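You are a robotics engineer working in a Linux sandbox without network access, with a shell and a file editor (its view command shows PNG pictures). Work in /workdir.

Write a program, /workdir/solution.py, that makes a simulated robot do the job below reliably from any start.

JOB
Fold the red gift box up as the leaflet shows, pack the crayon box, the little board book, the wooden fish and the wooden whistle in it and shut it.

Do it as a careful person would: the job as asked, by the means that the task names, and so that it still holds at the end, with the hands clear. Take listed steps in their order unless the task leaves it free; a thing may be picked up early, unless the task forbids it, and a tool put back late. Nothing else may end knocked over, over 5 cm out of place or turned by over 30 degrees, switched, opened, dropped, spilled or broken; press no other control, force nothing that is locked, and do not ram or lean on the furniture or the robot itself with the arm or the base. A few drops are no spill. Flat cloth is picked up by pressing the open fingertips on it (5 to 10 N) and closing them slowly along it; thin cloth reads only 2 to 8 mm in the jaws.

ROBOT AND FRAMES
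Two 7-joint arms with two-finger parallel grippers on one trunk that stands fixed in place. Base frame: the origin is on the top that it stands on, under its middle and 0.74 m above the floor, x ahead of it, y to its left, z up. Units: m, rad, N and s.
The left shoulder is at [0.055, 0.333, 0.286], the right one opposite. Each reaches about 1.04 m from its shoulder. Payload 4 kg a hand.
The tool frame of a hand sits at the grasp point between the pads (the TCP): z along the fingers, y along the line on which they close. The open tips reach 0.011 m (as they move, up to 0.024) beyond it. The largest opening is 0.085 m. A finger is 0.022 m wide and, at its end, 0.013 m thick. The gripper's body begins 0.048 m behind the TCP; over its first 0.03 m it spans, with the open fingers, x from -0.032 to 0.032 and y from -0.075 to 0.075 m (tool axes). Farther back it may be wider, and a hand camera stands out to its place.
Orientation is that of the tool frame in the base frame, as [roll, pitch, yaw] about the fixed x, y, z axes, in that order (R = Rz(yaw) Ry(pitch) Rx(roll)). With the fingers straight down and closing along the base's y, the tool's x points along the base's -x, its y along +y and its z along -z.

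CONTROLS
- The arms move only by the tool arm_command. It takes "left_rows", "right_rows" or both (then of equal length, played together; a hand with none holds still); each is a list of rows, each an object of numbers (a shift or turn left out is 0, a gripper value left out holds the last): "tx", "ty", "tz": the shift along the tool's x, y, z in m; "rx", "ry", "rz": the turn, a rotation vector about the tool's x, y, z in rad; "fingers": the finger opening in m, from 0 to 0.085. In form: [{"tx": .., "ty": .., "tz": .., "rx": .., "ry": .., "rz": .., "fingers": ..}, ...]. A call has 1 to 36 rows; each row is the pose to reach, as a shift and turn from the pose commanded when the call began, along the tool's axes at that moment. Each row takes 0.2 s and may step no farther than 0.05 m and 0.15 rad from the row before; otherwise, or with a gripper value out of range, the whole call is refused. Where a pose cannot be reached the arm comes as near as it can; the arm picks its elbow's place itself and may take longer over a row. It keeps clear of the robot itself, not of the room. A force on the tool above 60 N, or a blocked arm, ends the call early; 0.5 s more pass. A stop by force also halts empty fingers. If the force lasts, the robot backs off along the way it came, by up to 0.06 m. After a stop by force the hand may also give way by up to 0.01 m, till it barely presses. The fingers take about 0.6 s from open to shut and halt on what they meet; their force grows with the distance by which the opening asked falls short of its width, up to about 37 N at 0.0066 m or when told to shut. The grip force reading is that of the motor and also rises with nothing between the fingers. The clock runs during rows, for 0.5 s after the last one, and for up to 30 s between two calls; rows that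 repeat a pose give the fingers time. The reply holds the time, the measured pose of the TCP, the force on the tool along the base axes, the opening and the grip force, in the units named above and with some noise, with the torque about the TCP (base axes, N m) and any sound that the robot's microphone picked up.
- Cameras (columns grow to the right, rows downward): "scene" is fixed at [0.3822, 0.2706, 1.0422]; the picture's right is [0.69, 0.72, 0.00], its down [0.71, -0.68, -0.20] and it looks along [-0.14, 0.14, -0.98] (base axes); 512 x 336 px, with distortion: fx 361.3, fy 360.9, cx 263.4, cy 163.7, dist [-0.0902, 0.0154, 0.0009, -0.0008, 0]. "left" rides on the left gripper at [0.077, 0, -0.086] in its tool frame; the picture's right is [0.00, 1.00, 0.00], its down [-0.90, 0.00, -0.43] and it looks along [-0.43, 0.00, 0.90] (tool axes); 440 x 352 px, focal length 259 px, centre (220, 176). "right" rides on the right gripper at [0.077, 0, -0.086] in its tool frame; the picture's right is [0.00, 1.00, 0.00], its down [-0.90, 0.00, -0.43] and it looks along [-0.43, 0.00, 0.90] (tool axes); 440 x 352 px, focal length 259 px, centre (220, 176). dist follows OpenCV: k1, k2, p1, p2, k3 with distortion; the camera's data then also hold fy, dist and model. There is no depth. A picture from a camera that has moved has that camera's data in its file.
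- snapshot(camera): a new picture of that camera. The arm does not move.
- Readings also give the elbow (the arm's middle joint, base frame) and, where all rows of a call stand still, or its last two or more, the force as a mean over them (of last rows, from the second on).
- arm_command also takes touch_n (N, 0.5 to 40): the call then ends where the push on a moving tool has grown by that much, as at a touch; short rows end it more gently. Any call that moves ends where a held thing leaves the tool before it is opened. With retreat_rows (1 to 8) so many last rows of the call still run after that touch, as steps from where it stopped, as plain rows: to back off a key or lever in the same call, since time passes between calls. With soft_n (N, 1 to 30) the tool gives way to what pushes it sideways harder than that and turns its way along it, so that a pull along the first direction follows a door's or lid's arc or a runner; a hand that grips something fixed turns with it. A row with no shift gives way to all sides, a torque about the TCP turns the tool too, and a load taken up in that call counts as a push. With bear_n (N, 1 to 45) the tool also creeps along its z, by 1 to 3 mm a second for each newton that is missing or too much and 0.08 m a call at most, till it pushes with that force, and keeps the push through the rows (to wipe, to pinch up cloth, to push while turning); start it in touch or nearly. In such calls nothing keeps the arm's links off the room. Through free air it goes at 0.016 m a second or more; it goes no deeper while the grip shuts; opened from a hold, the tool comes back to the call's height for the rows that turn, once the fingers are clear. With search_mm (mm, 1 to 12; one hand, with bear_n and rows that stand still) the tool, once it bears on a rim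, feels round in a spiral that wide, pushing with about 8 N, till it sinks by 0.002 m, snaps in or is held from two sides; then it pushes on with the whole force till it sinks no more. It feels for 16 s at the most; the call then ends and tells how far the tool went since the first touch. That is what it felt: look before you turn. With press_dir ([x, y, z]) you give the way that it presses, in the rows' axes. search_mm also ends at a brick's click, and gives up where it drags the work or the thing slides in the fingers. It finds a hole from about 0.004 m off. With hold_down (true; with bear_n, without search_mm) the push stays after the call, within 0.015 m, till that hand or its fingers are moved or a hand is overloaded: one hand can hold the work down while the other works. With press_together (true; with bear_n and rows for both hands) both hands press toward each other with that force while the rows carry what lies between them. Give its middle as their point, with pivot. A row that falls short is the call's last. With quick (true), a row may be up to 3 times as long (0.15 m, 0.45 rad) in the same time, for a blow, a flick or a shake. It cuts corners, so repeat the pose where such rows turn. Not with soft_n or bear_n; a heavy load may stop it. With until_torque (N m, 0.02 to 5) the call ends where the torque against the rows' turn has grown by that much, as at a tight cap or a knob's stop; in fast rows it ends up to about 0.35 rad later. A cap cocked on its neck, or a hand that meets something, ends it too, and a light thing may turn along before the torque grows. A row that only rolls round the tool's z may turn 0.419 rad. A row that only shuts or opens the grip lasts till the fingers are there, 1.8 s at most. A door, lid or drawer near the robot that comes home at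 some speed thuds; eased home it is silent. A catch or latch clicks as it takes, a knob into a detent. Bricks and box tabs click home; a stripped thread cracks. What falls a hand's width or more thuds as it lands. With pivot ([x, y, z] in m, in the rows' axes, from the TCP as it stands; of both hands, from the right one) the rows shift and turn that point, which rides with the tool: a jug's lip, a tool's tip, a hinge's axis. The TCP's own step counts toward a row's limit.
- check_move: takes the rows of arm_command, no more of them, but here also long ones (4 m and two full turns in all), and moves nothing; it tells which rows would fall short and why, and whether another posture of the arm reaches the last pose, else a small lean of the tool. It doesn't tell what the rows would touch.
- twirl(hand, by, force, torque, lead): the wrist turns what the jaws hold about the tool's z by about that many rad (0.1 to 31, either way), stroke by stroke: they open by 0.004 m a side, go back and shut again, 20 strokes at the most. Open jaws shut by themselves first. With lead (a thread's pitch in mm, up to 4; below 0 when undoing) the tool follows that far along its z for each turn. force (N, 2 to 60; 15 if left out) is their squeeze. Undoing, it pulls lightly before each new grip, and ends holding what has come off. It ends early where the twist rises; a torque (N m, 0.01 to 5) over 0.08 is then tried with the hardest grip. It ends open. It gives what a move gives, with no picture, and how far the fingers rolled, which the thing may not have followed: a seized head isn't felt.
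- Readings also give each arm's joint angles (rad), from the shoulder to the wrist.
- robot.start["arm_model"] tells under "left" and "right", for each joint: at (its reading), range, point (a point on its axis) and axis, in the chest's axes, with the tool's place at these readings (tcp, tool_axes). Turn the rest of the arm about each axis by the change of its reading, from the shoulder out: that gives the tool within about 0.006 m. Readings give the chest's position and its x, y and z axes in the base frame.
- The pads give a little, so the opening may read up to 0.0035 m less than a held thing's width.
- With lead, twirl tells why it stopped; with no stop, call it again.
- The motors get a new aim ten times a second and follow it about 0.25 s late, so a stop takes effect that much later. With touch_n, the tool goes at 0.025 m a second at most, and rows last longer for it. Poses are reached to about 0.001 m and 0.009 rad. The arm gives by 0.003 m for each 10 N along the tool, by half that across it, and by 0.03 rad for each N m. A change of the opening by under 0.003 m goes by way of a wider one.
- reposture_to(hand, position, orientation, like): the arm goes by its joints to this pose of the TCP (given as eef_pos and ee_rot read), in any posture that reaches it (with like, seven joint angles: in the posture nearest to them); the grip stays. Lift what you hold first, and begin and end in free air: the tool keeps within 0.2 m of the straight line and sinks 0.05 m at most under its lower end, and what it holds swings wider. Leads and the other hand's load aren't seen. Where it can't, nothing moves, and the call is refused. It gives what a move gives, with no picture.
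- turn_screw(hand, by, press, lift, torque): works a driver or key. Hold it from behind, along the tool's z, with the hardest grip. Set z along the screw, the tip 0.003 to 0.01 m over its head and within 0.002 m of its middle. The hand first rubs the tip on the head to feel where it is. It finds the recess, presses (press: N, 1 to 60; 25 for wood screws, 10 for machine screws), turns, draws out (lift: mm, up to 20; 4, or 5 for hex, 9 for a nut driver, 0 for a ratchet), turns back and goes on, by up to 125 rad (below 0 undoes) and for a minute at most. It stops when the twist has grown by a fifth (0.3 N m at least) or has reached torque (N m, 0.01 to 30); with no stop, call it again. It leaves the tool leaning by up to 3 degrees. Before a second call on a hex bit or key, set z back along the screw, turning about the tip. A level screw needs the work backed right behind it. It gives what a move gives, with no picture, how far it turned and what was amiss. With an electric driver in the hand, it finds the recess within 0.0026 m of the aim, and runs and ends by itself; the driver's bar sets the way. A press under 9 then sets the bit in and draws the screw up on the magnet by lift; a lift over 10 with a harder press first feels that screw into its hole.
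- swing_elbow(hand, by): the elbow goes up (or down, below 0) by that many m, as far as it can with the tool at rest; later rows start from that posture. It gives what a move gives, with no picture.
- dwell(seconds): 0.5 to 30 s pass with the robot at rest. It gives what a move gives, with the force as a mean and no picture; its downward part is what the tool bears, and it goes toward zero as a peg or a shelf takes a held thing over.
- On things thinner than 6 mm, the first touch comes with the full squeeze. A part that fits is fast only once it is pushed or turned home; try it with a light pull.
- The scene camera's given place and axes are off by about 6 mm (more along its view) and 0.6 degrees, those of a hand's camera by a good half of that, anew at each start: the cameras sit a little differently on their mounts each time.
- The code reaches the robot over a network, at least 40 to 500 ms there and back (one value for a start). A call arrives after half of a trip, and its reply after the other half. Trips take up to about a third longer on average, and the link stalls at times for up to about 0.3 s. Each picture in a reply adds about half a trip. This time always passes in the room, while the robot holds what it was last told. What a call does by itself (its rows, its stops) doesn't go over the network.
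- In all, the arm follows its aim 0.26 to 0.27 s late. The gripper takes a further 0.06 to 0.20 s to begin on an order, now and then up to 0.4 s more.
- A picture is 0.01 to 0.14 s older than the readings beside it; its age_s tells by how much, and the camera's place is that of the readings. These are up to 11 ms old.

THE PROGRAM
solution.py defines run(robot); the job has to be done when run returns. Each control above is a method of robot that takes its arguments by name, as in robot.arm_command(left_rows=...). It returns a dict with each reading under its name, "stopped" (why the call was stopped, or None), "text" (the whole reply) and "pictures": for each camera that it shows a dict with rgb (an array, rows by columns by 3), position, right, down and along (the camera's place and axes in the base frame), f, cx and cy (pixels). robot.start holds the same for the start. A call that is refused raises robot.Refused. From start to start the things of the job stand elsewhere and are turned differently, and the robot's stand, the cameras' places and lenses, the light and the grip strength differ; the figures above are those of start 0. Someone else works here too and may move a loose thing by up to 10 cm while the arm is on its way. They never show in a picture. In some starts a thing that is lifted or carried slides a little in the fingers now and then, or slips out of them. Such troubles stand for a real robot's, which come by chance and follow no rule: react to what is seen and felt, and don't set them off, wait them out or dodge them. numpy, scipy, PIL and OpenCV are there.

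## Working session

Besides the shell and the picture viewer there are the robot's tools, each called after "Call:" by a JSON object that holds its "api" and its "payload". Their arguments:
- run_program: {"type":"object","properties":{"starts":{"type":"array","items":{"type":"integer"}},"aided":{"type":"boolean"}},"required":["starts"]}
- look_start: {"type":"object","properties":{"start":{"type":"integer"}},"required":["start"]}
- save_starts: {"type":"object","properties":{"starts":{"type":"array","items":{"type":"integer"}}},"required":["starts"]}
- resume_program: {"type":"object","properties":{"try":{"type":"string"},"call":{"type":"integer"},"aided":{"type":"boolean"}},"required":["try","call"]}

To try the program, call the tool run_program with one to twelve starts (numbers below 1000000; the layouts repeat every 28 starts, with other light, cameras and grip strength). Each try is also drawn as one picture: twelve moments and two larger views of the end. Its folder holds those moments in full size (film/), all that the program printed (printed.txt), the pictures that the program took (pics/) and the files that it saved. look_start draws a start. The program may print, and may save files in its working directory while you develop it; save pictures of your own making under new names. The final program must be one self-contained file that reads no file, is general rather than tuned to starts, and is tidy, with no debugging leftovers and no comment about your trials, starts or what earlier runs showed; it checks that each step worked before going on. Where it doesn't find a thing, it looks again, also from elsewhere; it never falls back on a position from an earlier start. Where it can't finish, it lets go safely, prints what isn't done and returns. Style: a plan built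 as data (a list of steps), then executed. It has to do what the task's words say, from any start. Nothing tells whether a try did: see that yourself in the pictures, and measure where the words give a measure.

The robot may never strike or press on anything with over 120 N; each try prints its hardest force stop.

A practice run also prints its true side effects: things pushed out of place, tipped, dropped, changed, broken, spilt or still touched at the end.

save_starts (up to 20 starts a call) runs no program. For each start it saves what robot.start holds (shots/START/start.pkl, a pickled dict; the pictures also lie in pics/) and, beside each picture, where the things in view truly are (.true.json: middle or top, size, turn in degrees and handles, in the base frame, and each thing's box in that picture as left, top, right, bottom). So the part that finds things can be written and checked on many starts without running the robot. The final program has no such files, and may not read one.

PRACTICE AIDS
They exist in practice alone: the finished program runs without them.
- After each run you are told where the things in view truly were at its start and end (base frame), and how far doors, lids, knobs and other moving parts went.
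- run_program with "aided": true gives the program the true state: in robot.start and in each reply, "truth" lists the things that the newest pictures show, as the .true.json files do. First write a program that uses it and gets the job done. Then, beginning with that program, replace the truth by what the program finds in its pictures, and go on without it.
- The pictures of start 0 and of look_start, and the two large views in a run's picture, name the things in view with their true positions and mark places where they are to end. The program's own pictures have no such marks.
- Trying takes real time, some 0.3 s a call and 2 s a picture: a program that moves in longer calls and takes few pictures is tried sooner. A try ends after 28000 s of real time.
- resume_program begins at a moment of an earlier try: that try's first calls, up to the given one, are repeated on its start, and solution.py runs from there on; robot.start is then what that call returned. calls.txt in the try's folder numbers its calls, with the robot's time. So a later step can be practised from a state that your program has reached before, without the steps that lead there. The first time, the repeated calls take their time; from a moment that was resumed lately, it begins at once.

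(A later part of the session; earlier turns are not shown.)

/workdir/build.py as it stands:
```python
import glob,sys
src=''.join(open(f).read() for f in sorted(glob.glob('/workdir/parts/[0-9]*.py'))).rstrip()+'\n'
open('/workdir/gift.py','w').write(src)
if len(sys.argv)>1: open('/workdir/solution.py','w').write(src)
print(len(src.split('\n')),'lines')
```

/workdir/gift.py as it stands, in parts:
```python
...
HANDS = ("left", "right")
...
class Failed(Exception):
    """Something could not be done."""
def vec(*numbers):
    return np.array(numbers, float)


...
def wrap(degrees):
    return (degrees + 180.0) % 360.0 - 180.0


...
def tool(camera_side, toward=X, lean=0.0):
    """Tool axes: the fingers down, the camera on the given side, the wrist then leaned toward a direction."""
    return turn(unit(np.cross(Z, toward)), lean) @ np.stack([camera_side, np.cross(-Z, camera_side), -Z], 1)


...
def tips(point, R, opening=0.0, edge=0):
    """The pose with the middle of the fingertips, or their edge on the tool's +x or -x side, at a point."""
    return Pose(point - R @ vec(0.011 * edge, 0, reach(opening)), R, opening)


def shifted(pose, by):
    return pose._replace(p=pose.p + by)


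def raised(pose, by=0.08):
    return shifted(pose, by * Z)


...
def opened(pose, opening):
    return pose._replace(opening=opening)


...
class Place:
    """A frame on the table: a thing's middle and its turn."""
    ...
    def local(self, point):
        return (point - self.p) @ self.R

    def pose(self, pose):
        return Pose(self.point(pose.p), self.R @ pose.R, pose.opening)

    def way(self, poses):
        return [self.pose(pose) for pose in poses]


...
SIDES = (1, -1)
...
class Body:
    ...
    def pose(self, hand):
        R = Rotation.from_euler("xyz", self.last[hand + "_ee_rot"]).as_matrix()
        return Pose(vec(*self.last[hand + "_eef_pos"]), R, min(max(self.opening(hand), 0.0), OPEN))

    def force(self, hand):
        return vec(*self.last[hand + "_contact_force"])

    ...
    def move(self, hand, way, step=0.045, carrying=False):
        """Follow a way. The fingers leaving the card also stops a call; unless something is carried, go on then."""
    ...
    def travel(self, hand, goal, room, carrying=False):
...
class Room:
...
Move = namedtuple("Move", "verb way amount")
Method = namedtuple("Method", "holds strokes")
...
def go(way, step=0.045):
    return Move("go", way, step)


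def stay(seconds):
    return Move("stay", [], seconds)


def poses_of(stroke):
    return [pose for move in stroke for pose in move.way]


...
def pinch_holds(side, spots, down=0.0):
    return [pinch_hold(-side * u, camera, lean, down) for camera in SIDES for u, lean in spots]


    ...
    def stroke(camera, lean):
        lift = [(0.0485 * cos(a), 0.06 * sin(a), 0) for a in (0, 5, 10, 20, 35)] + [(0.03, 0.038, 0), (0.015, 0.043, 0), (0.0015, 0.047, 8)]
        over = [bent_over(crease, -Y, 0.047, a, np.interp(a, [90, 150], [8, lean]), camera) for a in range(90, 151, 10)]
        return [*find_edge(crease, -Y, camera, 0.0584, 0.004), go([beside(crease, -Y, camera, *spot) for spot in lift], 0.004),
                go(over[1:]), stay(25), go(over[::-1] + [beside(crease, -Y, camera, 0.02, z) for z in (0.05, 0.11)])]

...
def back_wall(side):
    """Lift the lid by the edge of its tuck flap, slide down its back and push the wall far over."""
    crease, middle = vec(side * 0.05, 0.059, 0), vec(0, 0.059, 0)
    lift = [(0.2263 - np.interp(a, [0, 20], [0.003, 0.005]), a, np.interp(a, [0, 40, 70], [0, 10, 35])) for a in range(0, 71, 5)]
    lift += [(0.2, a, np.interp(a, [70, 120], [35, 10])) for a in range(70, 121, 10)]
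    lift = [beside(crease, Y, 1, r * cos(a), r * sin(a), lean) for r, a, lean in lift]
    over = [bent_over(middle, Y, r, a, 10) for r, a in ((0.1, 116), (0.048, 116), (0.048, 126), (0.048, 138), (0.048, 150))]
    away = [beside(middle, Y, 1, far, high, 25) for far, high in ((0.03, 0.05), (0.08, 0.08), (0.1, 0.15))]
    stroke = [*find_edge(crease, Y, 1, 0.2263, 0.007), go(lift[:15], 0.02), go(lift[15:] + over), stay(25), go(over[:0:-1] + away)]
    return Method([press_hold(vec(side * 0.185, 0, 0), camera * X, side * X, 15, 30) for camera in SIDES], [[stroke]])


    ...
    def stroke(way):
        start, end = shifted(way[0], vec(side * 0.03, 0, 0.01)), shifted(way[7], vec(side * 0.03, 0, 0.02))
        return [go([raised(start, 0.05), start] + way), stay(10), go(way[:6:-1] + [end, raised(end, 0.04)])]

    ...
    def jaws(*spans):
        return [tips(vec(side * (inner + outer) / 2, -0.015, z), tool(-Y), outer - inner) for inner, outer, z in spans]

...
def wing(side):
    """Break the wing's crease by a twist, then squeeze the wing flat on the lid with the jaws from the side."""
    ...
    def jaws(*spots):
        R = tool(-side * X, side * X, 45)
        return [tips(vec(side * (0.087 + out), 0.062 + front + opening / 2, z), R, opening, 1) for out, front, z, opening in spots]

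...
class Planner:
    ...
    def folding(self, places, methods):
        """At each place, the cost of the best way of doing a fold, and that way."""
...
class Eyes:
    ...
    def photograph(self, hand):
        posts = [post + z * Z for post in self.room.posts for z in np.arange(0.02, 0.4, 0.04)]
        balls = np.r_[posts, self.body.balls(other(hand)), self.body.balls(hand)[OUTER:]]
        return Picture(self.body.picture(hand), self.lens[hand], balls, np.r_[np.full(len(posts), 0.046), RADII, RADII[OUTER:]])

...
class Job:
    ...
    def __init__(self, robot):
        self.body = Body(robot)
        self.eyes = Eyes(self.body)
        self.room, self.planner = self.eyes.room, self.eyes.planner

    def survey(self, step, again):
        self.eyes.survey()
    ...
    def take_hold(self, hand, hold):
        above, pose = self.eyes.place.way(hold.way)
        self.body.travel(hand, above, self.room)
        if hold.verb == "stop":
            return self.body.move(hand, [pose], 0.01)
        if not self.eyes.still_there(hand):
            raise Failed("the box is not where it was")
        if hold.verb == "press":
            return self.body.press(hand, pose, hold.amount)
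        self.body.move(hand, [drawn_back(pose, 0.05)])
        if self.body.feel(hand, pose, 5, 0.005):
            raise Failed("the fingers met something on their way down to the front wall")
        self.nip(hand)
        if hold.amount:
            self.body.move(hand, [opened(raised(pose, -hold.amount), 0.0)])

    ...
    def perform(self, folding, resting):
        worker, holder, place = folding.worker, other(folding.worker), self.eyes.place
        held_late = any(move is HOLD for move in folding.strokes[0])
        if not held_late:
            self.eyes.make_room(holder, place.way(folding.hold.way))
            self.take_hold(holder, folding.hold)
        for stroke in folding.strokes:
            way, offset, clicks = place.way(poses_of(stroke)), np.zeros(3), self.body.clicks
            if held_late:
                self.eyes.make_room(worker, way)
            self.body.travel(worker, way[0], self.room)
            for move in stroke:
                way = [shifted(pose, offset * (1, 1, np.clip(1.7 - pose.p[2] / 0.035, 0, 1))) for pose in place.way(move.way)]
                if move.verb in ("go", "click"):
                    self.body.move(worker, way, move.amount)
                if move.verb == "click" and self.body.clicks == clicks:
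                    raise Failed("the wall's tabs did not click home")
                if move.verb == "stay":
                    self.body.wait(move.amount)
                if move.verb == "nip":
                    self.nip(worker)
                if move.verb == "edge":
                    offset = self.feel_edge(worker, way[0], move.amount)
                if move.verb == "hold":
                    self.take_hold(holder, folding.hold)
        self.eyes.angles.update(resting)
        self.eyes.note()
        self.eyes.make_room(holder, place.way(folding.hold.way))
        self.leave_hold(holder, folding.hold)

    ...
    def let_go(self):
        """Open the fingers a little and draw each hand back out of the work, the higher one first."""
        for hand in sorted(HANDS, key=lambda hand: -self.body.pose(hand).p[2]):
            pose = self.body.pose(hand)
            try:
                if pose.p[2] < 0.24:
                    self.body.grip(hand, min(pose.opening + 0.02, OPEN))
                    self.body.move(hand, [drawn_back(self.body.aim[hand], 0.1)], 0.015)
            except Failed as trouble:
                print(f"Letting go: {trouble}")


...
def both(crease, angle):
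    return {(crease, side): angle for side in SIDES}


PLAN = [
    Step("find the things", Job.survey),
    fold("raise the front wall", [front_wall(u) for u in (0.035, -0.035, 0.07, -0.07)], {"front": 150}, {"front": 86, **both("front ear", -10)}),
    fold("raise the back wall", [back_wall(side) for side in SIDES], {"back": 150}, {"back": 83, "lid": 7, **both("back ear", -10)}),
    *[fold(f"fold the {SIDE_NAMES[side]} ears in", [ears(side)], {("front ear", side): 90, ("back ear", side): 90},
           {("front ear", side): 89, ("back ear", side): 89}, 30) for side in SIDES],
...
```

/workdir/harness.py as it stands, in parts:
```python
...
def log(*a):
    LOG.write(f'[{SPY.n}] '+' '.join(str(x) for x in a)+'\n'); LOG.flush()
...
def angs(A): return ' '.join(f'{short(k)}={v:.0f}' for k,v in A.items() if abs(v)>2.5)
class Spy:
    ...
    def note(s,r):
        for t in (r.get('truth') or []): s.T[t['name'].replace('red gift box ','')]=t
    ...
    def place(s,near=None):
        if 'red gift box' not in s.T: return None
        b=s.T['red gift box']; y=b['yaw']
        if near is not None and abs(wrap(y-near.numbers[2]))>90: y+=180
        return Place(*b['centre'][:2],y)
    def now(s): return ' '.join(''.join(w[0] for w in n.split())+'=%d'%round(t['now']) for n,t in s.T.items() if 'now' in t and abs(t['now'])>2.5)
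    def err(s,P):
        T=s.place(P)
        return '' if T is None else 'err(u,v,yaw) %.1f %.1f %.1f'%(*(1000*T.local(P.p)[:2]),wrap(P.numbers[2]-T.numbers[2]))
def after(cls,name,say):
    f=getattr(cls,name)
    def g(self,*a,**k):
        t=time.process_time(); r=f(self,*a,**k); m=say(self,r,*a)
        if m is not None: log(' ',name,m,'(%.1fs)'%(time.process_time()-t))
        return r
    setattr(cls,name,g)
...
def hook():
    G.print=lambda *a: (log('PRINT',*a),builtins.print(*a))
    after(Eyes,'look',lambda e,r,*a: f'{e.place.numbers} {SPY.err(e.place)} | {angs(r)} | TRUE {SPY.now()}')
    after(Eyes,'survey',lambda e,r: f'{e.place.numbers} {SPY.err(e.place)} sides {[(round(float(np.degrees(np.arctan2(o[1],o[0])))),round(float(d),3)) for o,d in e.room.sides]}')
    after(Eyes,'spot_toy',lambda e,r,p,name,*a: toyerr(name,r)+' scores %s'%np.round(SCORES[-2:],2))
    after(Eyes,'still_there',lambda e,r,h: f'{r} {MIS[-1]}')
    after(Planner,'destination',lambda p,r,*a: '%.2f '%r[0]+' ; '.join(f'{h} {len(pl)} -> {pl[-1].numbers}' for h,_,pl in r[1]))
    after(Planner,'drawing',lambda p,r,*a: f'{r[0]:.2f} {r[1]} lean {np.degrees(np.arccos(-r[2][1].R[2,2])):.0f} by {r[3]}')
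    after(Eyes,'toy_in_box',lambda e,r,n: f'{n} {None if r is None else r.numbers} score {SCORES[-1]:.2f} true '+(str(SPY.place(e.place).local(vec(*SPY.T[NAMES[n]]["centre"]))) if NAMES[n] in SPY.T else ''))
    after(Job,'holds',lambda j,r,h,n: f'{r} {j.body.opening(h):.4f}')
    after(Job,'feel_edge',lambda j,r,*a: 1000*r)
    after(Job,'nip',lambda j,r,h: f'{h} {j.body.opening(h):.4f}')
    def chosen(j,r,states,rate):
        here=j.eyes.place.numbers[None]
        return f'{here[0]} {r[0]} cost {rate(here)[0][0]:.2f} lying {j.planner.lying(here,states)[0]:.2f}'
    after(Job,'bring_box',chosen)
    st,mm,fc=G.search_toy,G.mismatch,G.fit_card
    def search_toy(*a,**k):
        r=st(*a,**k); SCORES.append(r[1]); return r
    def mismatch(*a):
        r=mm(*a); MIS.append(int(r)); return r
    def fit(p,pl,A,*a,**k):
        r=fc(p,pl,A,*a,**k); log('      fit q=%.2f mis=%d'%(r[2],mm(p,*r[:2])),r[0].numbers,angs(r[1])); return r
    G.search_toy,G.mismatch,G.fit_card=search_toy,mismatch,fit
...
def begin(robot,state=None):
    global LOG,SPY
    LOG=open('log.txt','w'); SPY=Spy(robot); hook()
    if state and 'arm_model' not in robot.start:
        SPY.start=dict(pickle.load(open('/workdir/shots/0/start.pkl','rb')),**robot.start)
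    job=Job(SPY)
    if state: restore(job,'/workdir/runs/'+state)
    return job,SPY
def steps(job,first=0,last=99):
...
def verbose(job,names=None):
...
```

```bash
cd /workdir && W=125 ./lg
```

```text
== /workdir/runs/048_start24
[212] feel_edge [-0.6157 -0.0288 -3.7 ] (0.0s)
[214] r tip [ 58.4 -15.6 68.7] o 0.0 F [-0. 1. 2.] Fo [ 2. -0. 1.] rfe=90 row=89 rwt=69 bw=77 riw=17 rbe=97 e -0.6 1.0 -0.2 0
[215] r tip [ 83.1 -15.1 67.5] o 0.0 F [-2. -1. 3.] Fo [ 2. -0. 0.] rfe=90 row=81 rwt=73 bw=77 riw=18 rbe=87 e -0.6 1.0 -0.2 
[216] r tip [ 82.9 -14.8 63.9] o 0.0 F [-5. -2. 16.] Fo [ 2. 1. -0.] rfe=90 row=82 rwt=68 bw=77 riw=32 rbe=87 e -0.6 1.0 -0.2
[217] r tip [ 82.9 -15. 61.9] o 0.0 F [-7. -5. 23.] Fo [ 3. -0. 1.] rfe=90 row=82 rwt=60 bw=77 riw=48 rbe=87 e -0.6 1.0 -0.2 
[219] r tip [ 83.6 -14.7 63.5] o 0.0 F [1. 0. 3.] Fo [2. 1. 0.] rfe=90 row=80 rwt=65 bw=77 riw=40 rbe=87 e 0.4 0.8 -0.2 0
[220] r tip [ 57.2 -15.1 62.1] o 0.0 F [0. 0. 1.] Fo [-1. -1. -0.] rfe=90 row=90 rwt=59 bw=79 riw=37 rbe=95 e 0.4 0.8 -0.2 0
[221] r tip [ 67.2 -14.8 66.3] o 16.9 F [ 0. -0. 2.] Fo [0. 0. 0.] rfe=90 row=72 rwt=64 bw=79 riw=41 rbe=85 e -0.6 1.0 -0.2 0
[222] r tip [ 74.4 -14.6 67.4] o 33.6 F [-0. -0. 0.] Fo [ 0. -0. 0.] rfe=90 row=71 rwt=64 bw=79 riw=41 rbe=85 e 0.4 0.8 -0.2 
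[223] r tip [ 83.4 -15.2 66.7] o 50.1 F [ 0. -0. 1.] Fo [1. 0. 0.] rfe=90 row=70 rwt=65 bw=79 riw=41 rbe=85 e -0.6 1.0 -0.2 0
[224] r tip [ 84.2 -15.2 63.2] o 52.1 F [-2. -3. 18.] Fo [-0. -0. -0.] rfe=90 row=71 rwt=57 bw=79 riw=53 rbe=84 e -0.6 1.0 -0
[225] r tip [ 85.4 -15. 62.9] o 45.2 F [-1. -5. 34.] Fo [ 0. -0. 1.] rfe=90 row=72 rwt=57 bw=79 riw=53 rbe=86 e -0.6 1.0 -0.2
[226] r tip [ 87.5 -14.9 62.1] o 45.9 F [ -3. -10. 56.] Fo [1. 0. 1.] rfe=90 row=71 rwt=56 bw=79 riw=56 rbe=85 e -0.6 1.0 -0.
[227] STOP stopped in row 2 (right hand): the force on the tool passed its limit at 67 N (the readings are from after the
[227] r tip [ 88.3 -15.1 63.1] o 36.7 F [-2. -0. 7.] Fo [-1. -1. 0.] rfe=90 row=71 rwt=60 bw=79 riw=51 rbe=85 e 0.4 0.8 -0.2 
```

```bash
cd /workdir
python - <<'E'
import re
def sub(f,a,b,n=1):
    s=open(f).read(); assert s.count(a)>=1,(f,a); open(f,'w').write(s.replace(a,b) if n==0 else s.replace(a,b,n))
open('ed.py','w').write('''def sub(f,a,b):
    f='/workdir/parts/'+f if '/' not in f else f
    import glob; f=glob.glob(f+'*')[0]
    s=open(f).read(); assert s.count(a)==1,(f,s.count(a),a); open(f,'w').write(s.replace(a,b))
''')
from ed import sub
sub('7','(0.048, 138), (0.048, 150))]','(0.048, 138), (0.048, 150), (0.048, 163))]')
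sub('7','go(lift[15:] + over), stay(25)','go(lift[15:] + over), stay(30)')
sub('9b','{"back": 150}, {"back": 83, "lid": 7,','{"back": 150}, {"back": 88, "lid": 1,')
sub('9a','''                way = [shifted(pose, offset * (1, 1, np.clip(1.7 - pose.p[2] / 0.035, 0, 1))) for pose in place.way(move.way)]
''','''                way = [shifted(pose, offset * (1, 1, np.clip(1.7 - pose.p[2] / 0.035, 0, 1))) for pose in place.way(move.way)]
                offset[2] = 0
''')
sub('9a','''        self.room, self.planner = self.eyes.room, self.eyes.planner
''','''        self.room, self.planner = self.eyes.room, self.eyes.planner
        self.holder = None
''')
sub('9a','''        above, pose = self.eyes.place.way(hold.way)
        self.body.travel(hand, above, self.room)
''','''        above, pose = self.eyes.place.way(hold.way)
        self.holder = hand
        self.body.travel(hand, above, self.room)
''')
sub('9a','''the higher one first."""
        for hand in sorted(HANDS, key=lambda hand: -self.body.pose(hand).p[2]):''','''the holding one last."""
        for hand in sorted(HANDS, key=lambda hand: hand == self.holder):''')
E
python build.py; cat >> harness.py <<'E'
def verbose_in(job,step_idx,names):
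    """log the moves of the working hand during one step's perform"""
    f=job.perform
    def perform(*a):
        old=job.body.play; verbose(job,names)
        try: return f(*a)
        finally: job.body.play=old
    job.perform=perform
E
cat > solution.py <<'E'
import sys; sys.path.insert(0,'/workdir')
from harness import *
def run(robot):
    job,spy=begin(robot,'046_start24/state_1.pkl')
    G.ATTEMPTS=1
    if steps(job,2,4):
        verbose_in(job,5,('row','rwt','riw','bw','rbe')); steps(job,5,5)
E
```

```text
1707 lines
```

Call:
{"api": "resume_program", "payload": {"try": "046_start24", "call": 65, "aided": true}}

```text
start 24: the program ran to its end; ended at 667 s after 146 calls; force stops 0; side effects: none; picture: runs/049_start24/film.png
truly, at the start (base frame, m): red gift box middle [0.237, -0.106, 0.002], turned 101.0 degrees; crayon box middle [0.267, 0.136, 0.009], turned -35.0 degrees; red gift box inside top [0.234, -0.107, 0.003], turned 101.0 degrees; little board book middle [0.087, 0.101, 0.009], turned -121.0 degrees; wooden fish middle [0.274, 0.302, 0.009], turned 110.0 degrees; wooden whistle middle [-0.005, 0.179, 0.009], turned -171.0 degrees; red gift box front wall middle [0.324, -0.089, 0.002], turned to 0.0 degrees (shut 90.0, open 0.0); red gift box left front ear middle [0.347, -0.207, 0.002], turned to -0.0 degrees (shut 90.0, open 0.0); red gift box right front ear middle [0.299, 0.03, 0.002], turned to -0.0 degrees (shut 90.0, open 0.0); red gift box left outer wall middle [0.263, -0.231, 0.002], turned to -0.0 degrees (shut 90.0, open 0.0); red gift box left wall top middle [0.269, -0.264, 0.002], turned to 0.0 degrees (shut 90.0, open 0.0); red gift box right outer wall middle [0.212, 0.02, 0.002],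 turned to -0.0 degrees (shut 90.0, open 0.0); red gift box left inner wall middle [0.276, -0.295, 0.002], turned to 0.0 degrees (shut 90.0, open 0.0); red gift box right wall top middle [0.206, 0.052, 0.002], turned to -0.0 degrees (shut 90.0, open 0.0); red gift box back wall middle [0.151, -0.123, 0.002], turned to -0.0 degrees (shut 90.0, open 0.0); red gift box right inner wall middle [0.199, 0.083, 0.002], turned to 0.0 degrees (shut 90.0, open 0.0)
truly, at the end (base frame, m): red gift box middle [0.274, -0.013, 0.002], turned 9.0 degrees; crayon box middle [0.267, 0.136, 0.009], turned -35.0 degrees; red gift box inside top [0.273, -0.009, 0.003], turned 9.0 degrees; little board book middle [0.087, 0.101, 0.009], turned -121.0 degrees; wooden fish middle [0.274, 0.302, 0.009], turned 110.0 degrees; red gift box right inner wall middle [0.377, 0.003, 0.064], turned to 51.5 degrees (shut 90.0, open 0.0); red gift box right wall top middle [0.406, 0.008, 0.051], turned to 57.4 degrees (shut 90.0, open 0.0); red gift box right front ear middle [0.374, -0.033, 0.031], turned to 88.6 degrees (shut 90.0, open 0.0); red gift box right lid wing middle [0.368, 0.088, 0.116], turned to 0.2 degrees (shut 90.0, open 0.0); red gift box right outer wall middle [0.389, 0.005, 0.025], turned to 52.0 degrees (shut 90.0, open 0.0); red gift box left front ear middle [0.186, -0.063, 0.031], turned to 89.7 degrees (shut 90.0, open 0.0); red gift box lid middle [0.261, 0.071, 0.115], turned to -0.3 degrees (shut 90.0, open 0.0); red gift box right back ear middle [0.376, 0.084, 0.026], turned to -34.1 degrees (shut 90.0, open 0.0); red gift box front wall middle [0.284, -0.073, 0.031], turned to 86.1 degrees (shut 90.0, open 0.0); red gift box left lid wing middle [0.153, 0.054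, 0.116], turned to 0.2 degrees (shut 90.0, open 0.0); red gift box back wall middle [0.264, 0.051, 0.03], turned to 77.3 degrees (shut 90.0, open 0.0)
truly, parts that move: red gift box front wall turns from 90 (shut) to 0 (open) degrees: 0 at the start, 0 to 143.6 on the way, 86.1 at the end; red gift box left front ear turns from 90 (shut) to 0 (open) degrees: -0 at the start, -20.4 to 151.2 on the way, 89.7 at the end; red gift box right front ear turns from 90 (shut) to 0 (open) degrees: -0 at the start, -20.4 to 154.1 on the way, 88.6 at the end; red gift box left outer wall turns from 90 (shut) to 0 (open) degrees: -0 at the start, -0 to 0.4 on the way, 0.4 at the end; red gift box left wall top turns from 90 (shut) to 0 (open) degrees: 0 at the start, 0 to 0.1 on the way, 0 at the end; red gift box right outer wall turns from 90 (shut) to 0 (open) degrees: -0 at the start, -0.2 to 90.6 on the way, 52 at the end; red gift box left inner wall turns from 90 (shut) to 0 (open) degrees: 0 at the start, 0 to 0 on the way, 0 at the end; red gift box right wall top turns from 90 (shut) to 0 (open) degrees: -0 at the start, -0.7 to 98.6 on the way, 57.4 at the end
Could not roll the right wall over its ears and lock it: the wall's tabs did not click home
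FAILED at 5 roll the right wall over its ears and lock it
```

```bash
cd /workdir && W=210 ./lg
```

```text
== /workdir/runs/049_start24
[65] STEP 2 raise the back wall
[65] destination 0.93 left 16 -> [ 0.2295 -0.1836 -51.0983] (7.5s)
[69] still_there True 294 (0.1s)
[72] nip left 0.0030 (0.0s)
[82] fit q=0.99 mis=638 [ 0.229 -0.1849 -50.9084] f=85 rfe=-10 lfe=-9
[82] look [ 0.229 -0.1849 -50.9084] e 1.3 0.2 0.1 | f=85 rfe=-10 lfe=-9 | TRUE fw=86 lfe=-9 rfe=-9 (1.5s)
[82] bring_box [ 0.229 -0.1849 -50.9084] left cost 0.68 lying 0.25 (9.5s)
[84] still_there True 379 (0.1s)
[92] feel_edge [ 0.1802 0.1269 -6.7 ] (0.0s)
[97] STOP stopped in row 3 (right hand): the held thing left the tool; the commanded pose is now the measured one
[102] fit q=0.83 mis=3236 [ 0.2273 -0.186 -50.6599] f=81 rfe=-10 lfe=-9 b=105 l=3
[102] fit q=0.67 mis=36212 [ 0.2276 -0.1857 -50.6976] f=81 rfe=-10 lfe=-10 b=69 rbe=-11 lbe=-7
[102] fit q=0.67 mis=37257 [ 0.2276 -0.1858 -50.6913] f=81 rfe=-10 lfe=-10 b=67 l=3 rbe=-11 lbe=-6
[102] fit q=0.60 mis=50828 [ 0.2275 -0.1858 -50.6863] f=81 rfe=-10 lfe=-10 b=33 l=-6 rbe=17 lbe=15
[102] fit q=0.81 mis=5134 [ 0.2277 -0.1858 129.4935] f=92 rfe=-10 lfe=-29 b=-50 l=-16 rbe=5 lbe=-11
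[102] look [ 0.2273 -0.186 -50.6599] e 0.3 -1.2 0.3 | f=81 rfe=-10 lfe=-9 b=105 l=3 | TRUE fw=80 lfe=-9 rfe=-8 bw=95 rbe=-34 lbe=-34 (6.0s)
[102] END 2 True cpu 16 pics 6 t 323
[102] STEP 3 fold the right ears in
[102] destination 0.53 left 8 -> [ 0.2773 -0.011 9.3401] (7.9s)
[105] still_there True 5242 (0.1s)
[108] nip left 0.0029 (0.0s)
[116] fit q=0.87 mis=3444 [ 0.2745 -0.012 9.1567] f=87 rfe=-9 lfe=-9 b=89 rbe=-3 lbe=-9
[116] look [ 0.2745 -0.012 9.1567] e -0.7 -0.9 0.2 | f=87 rfe=-9 lfe=-9 b=89 rbe=-3 lbe=-9 | TRUE fw=86 lfe=-8 rfe=-8 bw=91 rbe=-34 lbe=-34 (1.3s)
[116] bring_box [ 0.2745 -0.012 9.1567] right cost 0.18 lying 0.37 (9.8s)
[118] still_there True 3857 (0.1s)
[121] nip left 0.0029 (0.0s)
[138] fit q=0.90 mis=3047 [ 0.274 -0.013 8.8599] f=87 rfe=89 lfe=-9 b=87 rbe=90 lbe=-9
[138] fit q=0.88 mis=3116 [ 0.274 -0.013 8.8513] f=87 rfe=39 lfe=-9 b=87 rbe=43 lbe=-9
[138] fit q=0.87 mis=3353 [ 0.274 -0.0131 8.8398] f=87 rfe=14 lfe=-9 b=87 rbe=5 lbe=-9
[138] look [ 0.274 -0.013 8.8599] e -0.0 0.0 -0.1 | f=87 rfe=89 lfe=-9 b=87 rbe=90 lbe=-9 | TRUE fw=86 lfe=-8 rfe=92 bw=88 rbe=-34 lbe=-34 (2.6s)
[138] END 3 True cpu 13 pics 12 t 445
[138] STEP 4 fold the left ears in
[138] destination 0.36 left 18 -> [ 0.274 -0.163 178.8599] (9.3s)
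[140] still_there True 4223 (0.1s)
[143] nip left 0.0028 (0.0s)
[153] fit q=0.85 mis=3386 [ 0.2746 -0.1629 179.0129] f=86 rfe=89 lfe=-9 b=80 rbe=89 lbe=-4
[153] look [ 0.2746 -0.1629 179.0129] e -1.6 -0.1 0.0 | f=86 rfe=89 lfe=-9 b=80 rbe=89 lbe=-4 | TRUE fw=86 lfe=-8 rfe=91 bw=82 rbe=-34 lbe=-34 (1.1s)
[153] bring_box [ 0.2746 -0.1629 179.0129] right cost 0.11 lying 0.25 (10.8s)
[155] still_there True 6031 (0.1s)
[158] nip left 0.0028 (0.0s)
[175] fit q=0.86 mis=3276 [ 0.2739 -0.1636 179.0935] f=87 rfe=89 lfe=94 b=80 rbe=89 lbe=89
[175] fit q=0.85 mis=3325 [ 0.2739 -0.1635 179.0716] f=87 rfe=89 lfe=38 b=79 l=3 rbe=89 lbe=47
[175] fit q=0.84 mis=3561 [ 0.274 -0.1635 179.0554] f=87 rfe=89 lfe=16 b=79 l=3 rbe=89 lbe=16
[175] look [ 0.2739 -0.1636 179.0935] e -0.9 0.5 0.1 | f=87 rfe=89 lfe=94 b=80 rbe=89 lbe=89 | TRUE fw=86 lfe=90 rfe=91 bw=81 rbe=-33 lbe=-34 (2.7s)
[175] END 4 True cpu 14 pics 18 t 562
[175] STEP 5 roll the right wall over its ears and lock it
[175] destination 1.34 left 18 -> [ 0.2739 -0.0136 9.0935] (12.8s)
[177] still_there True 3766 (0.1s)
[180] nip left 0.0028 (0.0s)
[189] fit q=0.88 mis=3892 [ 0.2741 -0.0133 8.9867] f=87 rfe=89 lfe=90 b=81 rbe=89 lbe=89
[189] look [ 0.2741 -0.0133 8.9867] e -0.9 -0.1 -0.0 | f=87 rfe=89 lfe=90 b=81 rbe=89 lbe=89 | TRUE fw=86 lfe=90 rfe=91 bw=82 rbe=-33 lbe=-32 (1.0s)
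[189] bring_box [ 0.2741 -0.0133 8.9867] right cost 1.08 lying 0.26 (14.3s)
[190] l tip [-80. -58.9 133.4] o 33.8 F [-0. -0. -0.] Fo [ 0. -1. -1.] bw=82 rbe=-33 e -0.9 -0.1 -0.0 0
[191] still_there True 5396 (0.1s)
[192] l tip [-69.6 -59. 73.5] o 33.8 F [ 0. -0. 0.] Fo [ 0. 0. -0.] bw=82 rbe=-33 e -0.9 -0.1 -0.0 0
[193] l tip [-59.9 -59.6 24.6] o 33.8 F [-0. 1. -1.] Fo [0. 1. 0.] bw=82 rbe=-33 e -0.9 -0.1 -0.0 0
[194] l tip [-59.3 -59.6 23.9] o 2.8 F [ 1. -0. -1.] Fo [ 0. 0. -1.] bw=81 rbe=-33 e 0.3 0.7 -0.0 0
[194] nip left 0.0028 (0.0s)
[195] l tip [-59.4 -59.4 23.8] o 2.8 F [-1. -1. 5.] Fo [-0. 1. -0.] bw=81 rbe=-33 e 0.3 0.7 -0.0 0
[196] r tip [240.4 -0. 90.9] o 0.0 F [ 0. -0. -0.] Fo [ 2. -1. 4.] bw=81 rbe=-33 e 0.3 0.7 -0.0 0
[197] r tip [241.5 1. 12.1] o 0.0 F [0. 0. 0.] Fo [ 1. -0. 4.] bw=81 rbe=-33 e 0.3 0.7 -0.0 0
[198] r tip [241.9 0.5 -3.9] o 0.0 F [-0. 0. 0.] Fo [ 0. -2. 4.] bw=81 rbe=-33 e 0.3 0.7 -0.0 0
[199] r tip [240.5 0.6 -4.1] o 0.0 F [-1. -0. 0.] Fo [ 0. -0. 4.] bw=81 rbe=-33 e 0.3 0.7 -0.0 0
[200] r tip [231.3 0.5 -4. ] o 0.0 F [-0. -0. -1.] Fo [-0. 0. 1.] bw=81 rbe=-33 e 1.1 -0.5 -0.0 0
[200] feel_edge [-0.8902 -0.2291 -3.7 ] (0.0s)
[201] r tip [53.3 0. 71.2] o 0.0 F [ 1. -2. 2.] Fo [-1. 0. -0.] row=90 rwt=69 bw=79 riw=12 rbe=-33 e 1.1 -0.5 -0.0 0
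[202] r tip [ 84. -15.3 59.6] o 50.9 F [-1. -0. 10.] Fo [ 0. -1. -0.] row=77 rwt=94 bw=79 riw=11 rbe=-34 e 0.1 -0.3 -0.0 0
[203] r tip [ 93. -13.4 27. ] o 55.4 F [-2. -2. 26.] Fo [-6. 1. 0.] row=90 rwt=99 bw=79 riw=60 rbe=-48 e 5.0 -1.1 -0.0 0
[204] r tip [ 94.2 -13.4 26.8] o 55.4 F [-5. -2. 23.] Fo [-5. 1. -1.] row=90 rwt=99 bw=79 riw=60 rbe=-48 e 4.1 -0.9 -0.0 0
[206] r tip [ 97.4 -13.7 23.1] o 53.7 F [ 3. -0. 15.] Fo [-3. 1. 0.] row=91 rwt=82 bw=79 riw=83 rbe=-48 e 1.1 -0.5 -0.0 0
[207] r tip [ 95.8 -13.9 15. ] o 56.4 F [ 1. -0. 16.] Fo [-4. 1. 1.] row=91 rwt=82 bw=77 riw=83 rbe=-48 e 1.1 -0.5 -0.0 0
[207] PRINT Could not roll the right wall over its ears and lock it: the wall's tabs did not click home
[211] END 5 False cpu 15 pics 22 t 667
```

View /workdir/runs/049_start24/film.png

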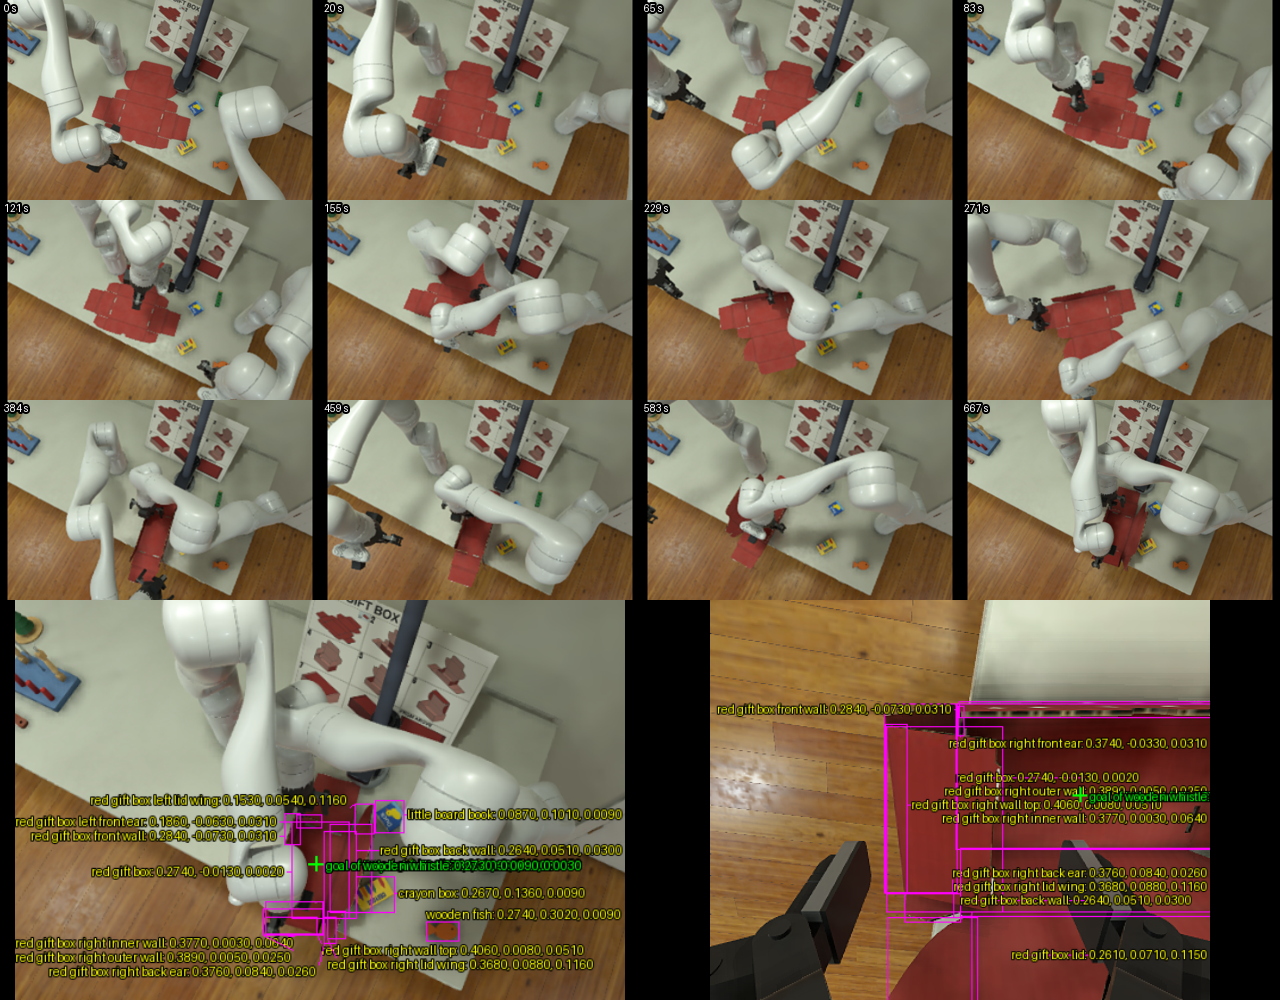

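```bash
cd /workdir && ls runs/049_start24/film; grep -n -E "^ *(20[0-9]|21[0-1])" runs/049_start24/calls.txt | cut -c1-200
```

```text
00_0s.png
01_20s.png
02_65s.png
03_83s.png
04_121s.png
05_155s.png
06_229s.png
07_271s.png
08_384s.png
09_459s.png
10_583s.png
11_667s.png
200:200 634.2 s arm_command
201:201 638.9 s arm_command
202:202 643.0 s arm_command
203:203 646.8 s arm_command
204:204 647.6 s arm_command
205:205 651.3 s dwell
206:206 657.9 s arm_command
207:207 659.2 s arm_command
208:208 661.2 s arm_command
209:209 663.3 s arm_command
210:210 664.6 s arm_command
211:211 666.7 s arm_command
```

```bash
cd /workdir
python - <<'E'
from ed import sub
sub('7',', (0.048, 150), (0.048, 163))]',', (0.048, 150))]')
sub('9b','{"back": 88, "lid": 1,','{"back": 81, "lid": 1,')
sub('7','''                go(jaws((0.058, 0.058, 0.068), (0.058, 0.075, 0.068), (0.058, 0.092, 0.068), (0.058, 0.108, 0.068),
                        (0.058, 0.108, 0.055)), 0.01),
                go(jaws((0.058, 0.1005, 0.046), (0.06, 0.1005, 0.034),''','''                go(jaws(*[(0.06, outer, 0.076) for outer in (0.06, 0.077, 0.094, 0.111, 0.128)], (0.06, 0.128, 0.056)), 0.008),
                go(jaws((0.06, 0.114, 0.055), (0.06, 0.1005, 0.054), (0.058, 0.1005, 0.046), (0.06, 0.1005, 0.034),''')
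sub('7','''    return Method(pinch_holds(side, [(0.06, 0), (0.06, 10)], 0.002), [[stroke(camera) for camera in SIDES]])''',
'''    def righting(camera):
        way = [tips(vec(side * 0.125, v, z), tool(camera * out, out, 8)) for v, z in ((0.14, 0.24), (0.14, 0.135), (0.1, 0.135), (0.062, 0.135))]
        return [go(way[:3]), go(way[3:], 0.008), stay(1), go([way[2]], 0.004), go([shifted(way[2], 0.06 * out)])]

    return Method(pinch_holds(side, [(0.06, 0), (0.06, 10)], 0.002), [[righting(camera) for camera in SIDES], [stroke(camera) for camera in SIDES]])''')
E
python build.py
cat >> harness.py <<'E'
def fine(job):
    """one call per waypoint"""
    b=job.body; m=b.move
    def move(hand,way,step=0.045,carrying=False):
        if len(way)<14 and step<0.02:
            for p in way: m(hand,[p],step,carrying)
        else: m(hand,way,step,carrying)
    b.move=move
E
cat > solution.py <<'E'
import sys; sys.path.insert(0,'/workdir')
from harness import *
def run(robot):
    job,spy=begin(robot,'046_start24/state_4.pkl'); spy.n=205
    e=job.eyes; e.place=P=Place(0.2763,-0.0351,8.7756); e.note(); b=job.body
    b.aim={h:b.pose(h) for h in HANDS}; b.aim['left']=opened(b.aim['left'],0.0)
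    f=job.planner.folding(P.numbers[None],PLAN[5].methods)[1][0]; print(f.worker)
    job.take_hold=lambda *a: b.move('left',[opened(raised(P.pose(f.hold.way[1]),-0.002),0.0)])
    e.make_room=lambda *a: None
    verbose(job,('row','rwt','riw','bw','rbe')); fine(job)
    job.perform(f,PLAN[5].resting)
E
```

```text
1710 lines
```

Call:
{"api": "resume_program", "payload": {"try": "046_start24", "call": 205, "aided": true}}

```text
start 24: the program ran to its end; ended at 740 s after 36 calls; force stops 0; side effects: none; picture: runs/050_start24/film.png
truly, at the start (base frame, m): red gift box middle [0.237, -0.106, 0.002], turned 101.0 degrees; crayon box middle [0.267, 0.136, 0.009], turned -35.0 degrees; red gift box inside top [0.234, -0.107, 0.003], turned 101.0 degrees; little board book middle [0.087, 0.101, 0.009], turned -121.0 degrees; wooden fish middle [0.274, 0.302, 0.009], turned 110.0 degrees; wooden whistle middle [-0.005, 0.179, 0.009], turned -171.0 degrees; red gift box front wall middle [0.324, -0.089, 0.002], turned to 0.0 degrees (shut 90.0, open 0.0); red gift box left front ear middle [0.347, -0.207, 0.002], turned to -0.0 degrees (shut 90.0, open 0.0); red gift box right front ear middle [0.299, 0.03, 0.002], turned to -0.0 degrees (shut 90.0, open 0.0); red gift box left outer wall middle [0.263, -0.231, 0.002], turned to -0.0 degrees (shut 90.0, open 0.0); red gift box left wall top middle [0.269, -0.264, 0.002], turned to 0.0 degrees (shut 90.0, open 0.0); red gift box right outer wall middle [0.212, 0.02, 0.002], turned to -0.0 degrees (shut 90.0, open 0.0); red gift box left inner wall middle [0.276, -0.295, 0.002], turned to 0.0 degrees (shut 90.0, open 0.0); red gift box right wall top middle [0.206, 0.052, 0.002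], turned to -0.0 degrees (shut 90.0, open 0.0); red gift box back wall middle [0.151, -0.123, 0.002], turned to -0.0 degrees (shut 90.0, open 0.0); red gift box right inner wall middle [0.199, 0.083, 0.002], turned to 0.0 degrees (shut 90.0, open 0.0)
truly, at the end (base frame, m): red gift box middle [0.277, -0.037, 0.002], turned 9.0 degrees; crayon box middle [0.267, 0.136, 0.009], turned -35.0 degrees; red gift box inside top [0.276, -0.033, 0.003], turned 9.0 degrees; little board book middle [0.087, 0.101, 0.009], turned -121.0 degrees; wooden fish middle [0.274, 0.302, 0.009], turned 110.0 degrees; red gift box right wall top middle [0.371, -0.022, 0.061], turned to 81.0 degrees (shut 90.0, open 0.0); red gift box right lid wing middle [0.374, 0.046, 0.119], turned to 1.4 degrees (shut 90.0, open 0.0); red gift box right inner wall middle [0.367, -0.023, 0.033], turned to 98.2 degrees (shut 90.0, open 0.0); red gift box right outer wall middle [0.374, -0.022, 0.031], turned to 89.6 degrees (shut 90.0, open 0.0); red gift box right front ear middle [0.376, -0.054, 0.03], turned to 89.5 degrees (shut 90.0, open 0.0); red gift box right back ear middle [0.365, 0.012, 0.032], turned to 89.5 degrees (shut 90.0, open 0.0); red gift box lid middle [0.266, 0.03, 0.118], turned to 0.6 degrees (shut 90.0, open 0.0); red gift box left front ear middle [0.186, -0.084, 0.03], turned to 86.1 degrees (shut 90.0, open 0.0); red gift box left lid wing middle [0.159, 0.013, 0.119], turned to 0.1 degrees (shut 90.0, open 0.0); red gift box front wall middle [0.286, -0.095, 0.031], turned to 90.3 degrees (shut 90.0, open 0.0); red gift box tuck flap middle [0.266, 0.035, 0.201], turned to 0.8 degrees (shut 90.0, open 0.0)
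truly, parts that move: red gift box front wall turns from 90 (shut) to 0 (open) degrees: 0 at the start, 0 to 90.7 on the way, 90.3 at the end; red gift box left front ear turns from 90 (shut) to 0 (open) degrees: -0 at the start, -0 to 86.1 on the way, 86.1 at the end; red gift box right front ear turns from 90 (shut) to 0 (open) degrees: -0 at the start, -0 to 90.1 on the way, 89.5 at the end; red gift box left outer wall turns from 90 (shut) to 0 (open) degrees: -0 at the start, -0 to 0.3 on the way, 0.2 at the end; red gift box left wall top turns from 90 (shut) to 0 (open) degrees: 0 at the start, 0 to 0 on the way, -0 at the end; red gift box right outer wall turns from 90 (shut) to 0 (open) degrees: -0 at the start, -0 to 90.4 on the way, 89.6 at the end; red gift box left inner wall turns from 90 (shut) to 0 (open) degrees: 0 at the start, 0 to 0 on the way, -0 at the end; red gift box right wall top turns from 90 (shut) to 0 (open) degrees: -0 at the start, -0.6 to 98.1 on the way, 81 at the end
right
```

```bash
cd /workdir && ./lg | sed -e 's/ Fo \[[^]]*\]//' -e 's/ e .*//'
```

```text
== /workdir/runs/050_start24
[206] l tip [-60.8 -60.1 25.2] o 2.9 F [-2. 1. 4.] bw=75 rbe=85
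[207] r tip [125.4 140.1 242.4] o 0.0 F [-0. -0. -0.] bw=75 rbe=85
[208] r tip [124.7 101.5 134.2] o 0.0 F [0. 0. 1.] bw=79 rbe=85
[209] r tip [125.5 60.4 136. ] o 0.0 F [ 1. -0. -0.] bw=92 rbe=85
[211] r tip [125.4 100.1 133.9] o 0.0 F [-0. -0. 0.] bw=87 rbe=85
[212] r tip [184. 100.4 135.6] o 0.0 F [-1. -1. -0.] bw=86 rbe=85
[213] r tip [243.3 -0. 92.2] o 0.0 F [-0. -0. 1.] bw=86 rbe=85
[214] r tip [240. 0.1 11.9] o 0.0 F [ 0. -0. 0.] bw=86 rbe=85
[215] r tip [240.2 -0.4 -4. ] o 0.0 F [-0. 0. -0.] bw=86 rbe=85
[216] r tip [240.1 -0.3 -3.8] o 0.0 F [ 0. -1. 0.] bw=86 rbe=85
[217] r tip [232.5 0.9 -3. ] o 0.0 F [ 1. 1. -0.] bw=85 rbe=85
[217] feel_edge [ 0.3408 0.0512 -3.7 ] (0.0s)
[218] r tip [53.7 -0.4 70.3] o 0.0 F [1. 0. 0.] row=90 rwt=70 bw=85 riw=12 rbe=90
[219] r tip [ 60.9 -14.3 76.2] o 0.0 F [ 1. -0. 1.] row=87 rwt=69 bw=85 riw=8 rbe=89
[220] r tip [ 68.9 -14.8 75.8] o 16.8 F [-0. 0. 2.] row=88 rwt=69 bw=85 riw=8 rbe=89
[221] r tip [ 77.4 -15.1 75.8] o 34.1 F [0. 1. 1.] row=85 rwt=72 bw=85 riw=9 rbe=89
[222] r tip [ 85.8 -15. 75.5] o 51.3 F [-0. 1. 2.] row=85 rwt=72 bw=85 riw=8 rbe=89
[223] r tip [ 94.3 -15.4 76.7] o 68.1 F [-0. 0. 1.] row=85 rwt=72 bw=85 riw=8 rbe=89
[224] r tip [ 94.2 -14.8 57.1] o 68.1 F [-1. -0. 4.] row=84 rwt=86 bw=85 riw=18 rbe=89
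[225] r tip [ 87.9 -14.7 55.3] o 54.7 F [ 0. -0. 2.] row=84 rwt=84 bw=85 riw=23 rbe=88
[226] r tip [ 80.4 -14.7 53.6] o 40.7 F [ 1. -0. 1.] row=89 rwt=85 bw=84 riw=20 rbe=90
[227] r tip [ 79. -16. 46.4] o 43.5 F [0. 1. 1.] row=90 rwt=90 bw=84 riw=24 rbe=91
[228] r tip [ 81.6 -14.7 33.8] o 39.3 F [-0. -1. 3.] row=89 rwt=96 bw=85 riw=35 rbe=89
[229] r tip [ 82.6 -14.2 22.3] o 36.0 F [-1. 1. 2.] row=89 rwt=98 bw=86 riw=46 rbe=90
[230] r tip [ 86. -14.2 14.7] o 31.3 F [-1. -0. 2.] row=89 rwt=98 bw=86 riw=56 rbe=89
[231] r tip [ 87.9 -14.3 13.8] o 25.0 F [-2. 1. 4.] row=89 rwt=97 bw=86 riw=64 rbe=89
[232] r tip [ 91.8 -14.6 14.5] o 20.5 F [-2. -1. 8.] row=89 rwt=83 bw=86 riw=84 rbe=89
[233] r tip [ 96. -14.6 14.7] o 9.4 F [-2. -0. 8.] row=90 rwt=71 bw=86 riw=109 rbe=90
[235] r tip [ 95.8 -14.7 14.6] o 9.4 F [-3. -1. 7.] row=90 rwt=72 bw=86 riw=108 rbe=90
[236] SOUND heard: click, click
[236] r tip [ 95.9 -14.8 12.7] o 9.4 F [-4. -3. 22.] row=90 rwt=81 bw=86 riw=99 rbe=90
[237] r tip [ 94.8 -15.3 11.1] o 29.7 F [ 0. 1. -0.] row=90 rwt=81 bw=86 riw=98 rbe=90
[238] r tip [ 96.4 -14.8 99.7] o 29.7 F [ 0. -1. -0.] row=90 rwt=81 bw=86 riw=98 rbe=90
[239] l tip [-59.1 -59.8 27.1] o 2.9 F [0. 0. 0.] row=90 rwt=81 bw=86 riw=98 rbe=90
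[240] l tip [-59.2 -60.1 28.2] o 34.2 F [ 0. -0. -0.] row=90 rwt=81 bw=86 riw=98 rbe=90
[241] l tip [-79.2 -59. 134.2] o 34.2 F [-0. -0. -1.] row=90 rwt=81 bw=86 riw=98 rbe=90
```

```bash
cd /workdir
python - <<'E'
from ed import sub
sub('7',', (0.048, 138), (0.048, 150))]',', (0.048, 140), (0.048, 154))]')
sub('9b','{"back": 81, "lid": 1, **both("back ear", -10)}','{"back": 84, "lid": 1, **both("back ear", -16)}')
sub('7','np.linspace(-25, 155, 13)','np.linspace(-38, 155, 13)')
sub('7','''                go(jaws((0.0945, 0.0955, 0.012))), stay(3), go(jaws((0.0915, 0.0985, 0.012))),
                Move("click", jaws((0.0915, 0.0985, 0.003)), 0.003), go(''','''                go(jaws((0.0945, 0.0955, 0.012))), stay(3), go(jaws((0.0915, 0.0985, 0.012))),
                Move("click", jaws((0.0915, 0.0985, 0.002), (0.087, 0.103, 0.012), (0.0945, 0.0955, 0.016), (0.0945, 0.0955, 0.002)), 0.003),
                go(''')
sub('9a','''            way, offset, clicks = place.way(poses_of(stroke)), np.zeros(3), self.body.clicks
''','''            way, offset, clicks = place.way(poses_of(stroke)), np.zeros(3), self.body.clicks
''')
sub('9a','''                if move.verb in ("go", "click"):
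                    self.body.move(worker, way, move.amount)
                if move.verb == "click" and self.body.clicks == clicks:
                    raise Failed("the wall's tabs did not click home")
''','''                if move.verb == "go":
                    self.body.move(worker, way, move.amount)
                if move.verb == "click":
                    self.click_home(worker, way, move.amount, clicks)
''')
sub('9a','''    def perform(self''','''    def click_home(self, hand, way, step, clicks):
        """Go along a way until more clicks have been heard than so many."""
        for pose in way:
            self.body.move(hand, [pose], step)
            if self.body.clicks > clicks:
                return
        raise Failed("the wall's tabs did not click home")

    def perform(self''')
E
python build.py
python - <<'E'
s=open('/workdir/harness.py').read()
s=s.replace('''    after(Eyes,'still_there',lambda e,r,h: f'{r} {MIS[-1]}')
''','''    def st_(e,r,h):
        p=e.photograph(h); f=fc([p],e.place,e.angles,{k:6 for k in ('back','lid','front') if k in e.angles})
        return f'{r} {MIS[-1]}/{(p.card&p.seen).sum()} fit q={f[2]:.2f} d={np.round(1000*e.place.local(f[0].p)[:2],1)} {wrap(f[0].numbers[2]-e.place.numbers[2]):.1f} {SPY.err(e.place)}'
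    after(Eyes,'still_there',st_)
    after(Body,'wait',lambda b,r,s: f'{s} L {b.force("left")} R {b.force("right")} {SPY.now()}')
''')
s=s.replace('''log('      fit q=%.2f mis=%d'%(r[2],mm(p,*r[:2])),r[0].numbers,angs(r[1]))''','''log('      fit q=%.2f mis=%d'%(r[2],mm(p,*r[:2])),angs({k:v for k,v in r[1].items() if abs(v-A.get(k,0))>4}))''')
s=s.replace('''f'{e.place.numbers} {SPY.err(e.place)} | {angs(r)} | TRUE {SPY.now()}')''','''f'{np.round(e.place.numbers,3)} {SPY.err(e.place)} | {angs(r)} | T {SPY.now()}')''')
open('/workdir/harness.py','w').write(s)
E
cat > solution.py <<'E'
import sys; sys.path.insert(0,'/workdir')
from harness import *
def run(robot):
    job,spy=begin(robot,'046_start24/state_1.pkl')
    G.ATTEMPTS=1
    steps(job,2)
E
```

```text
1719 lines
```

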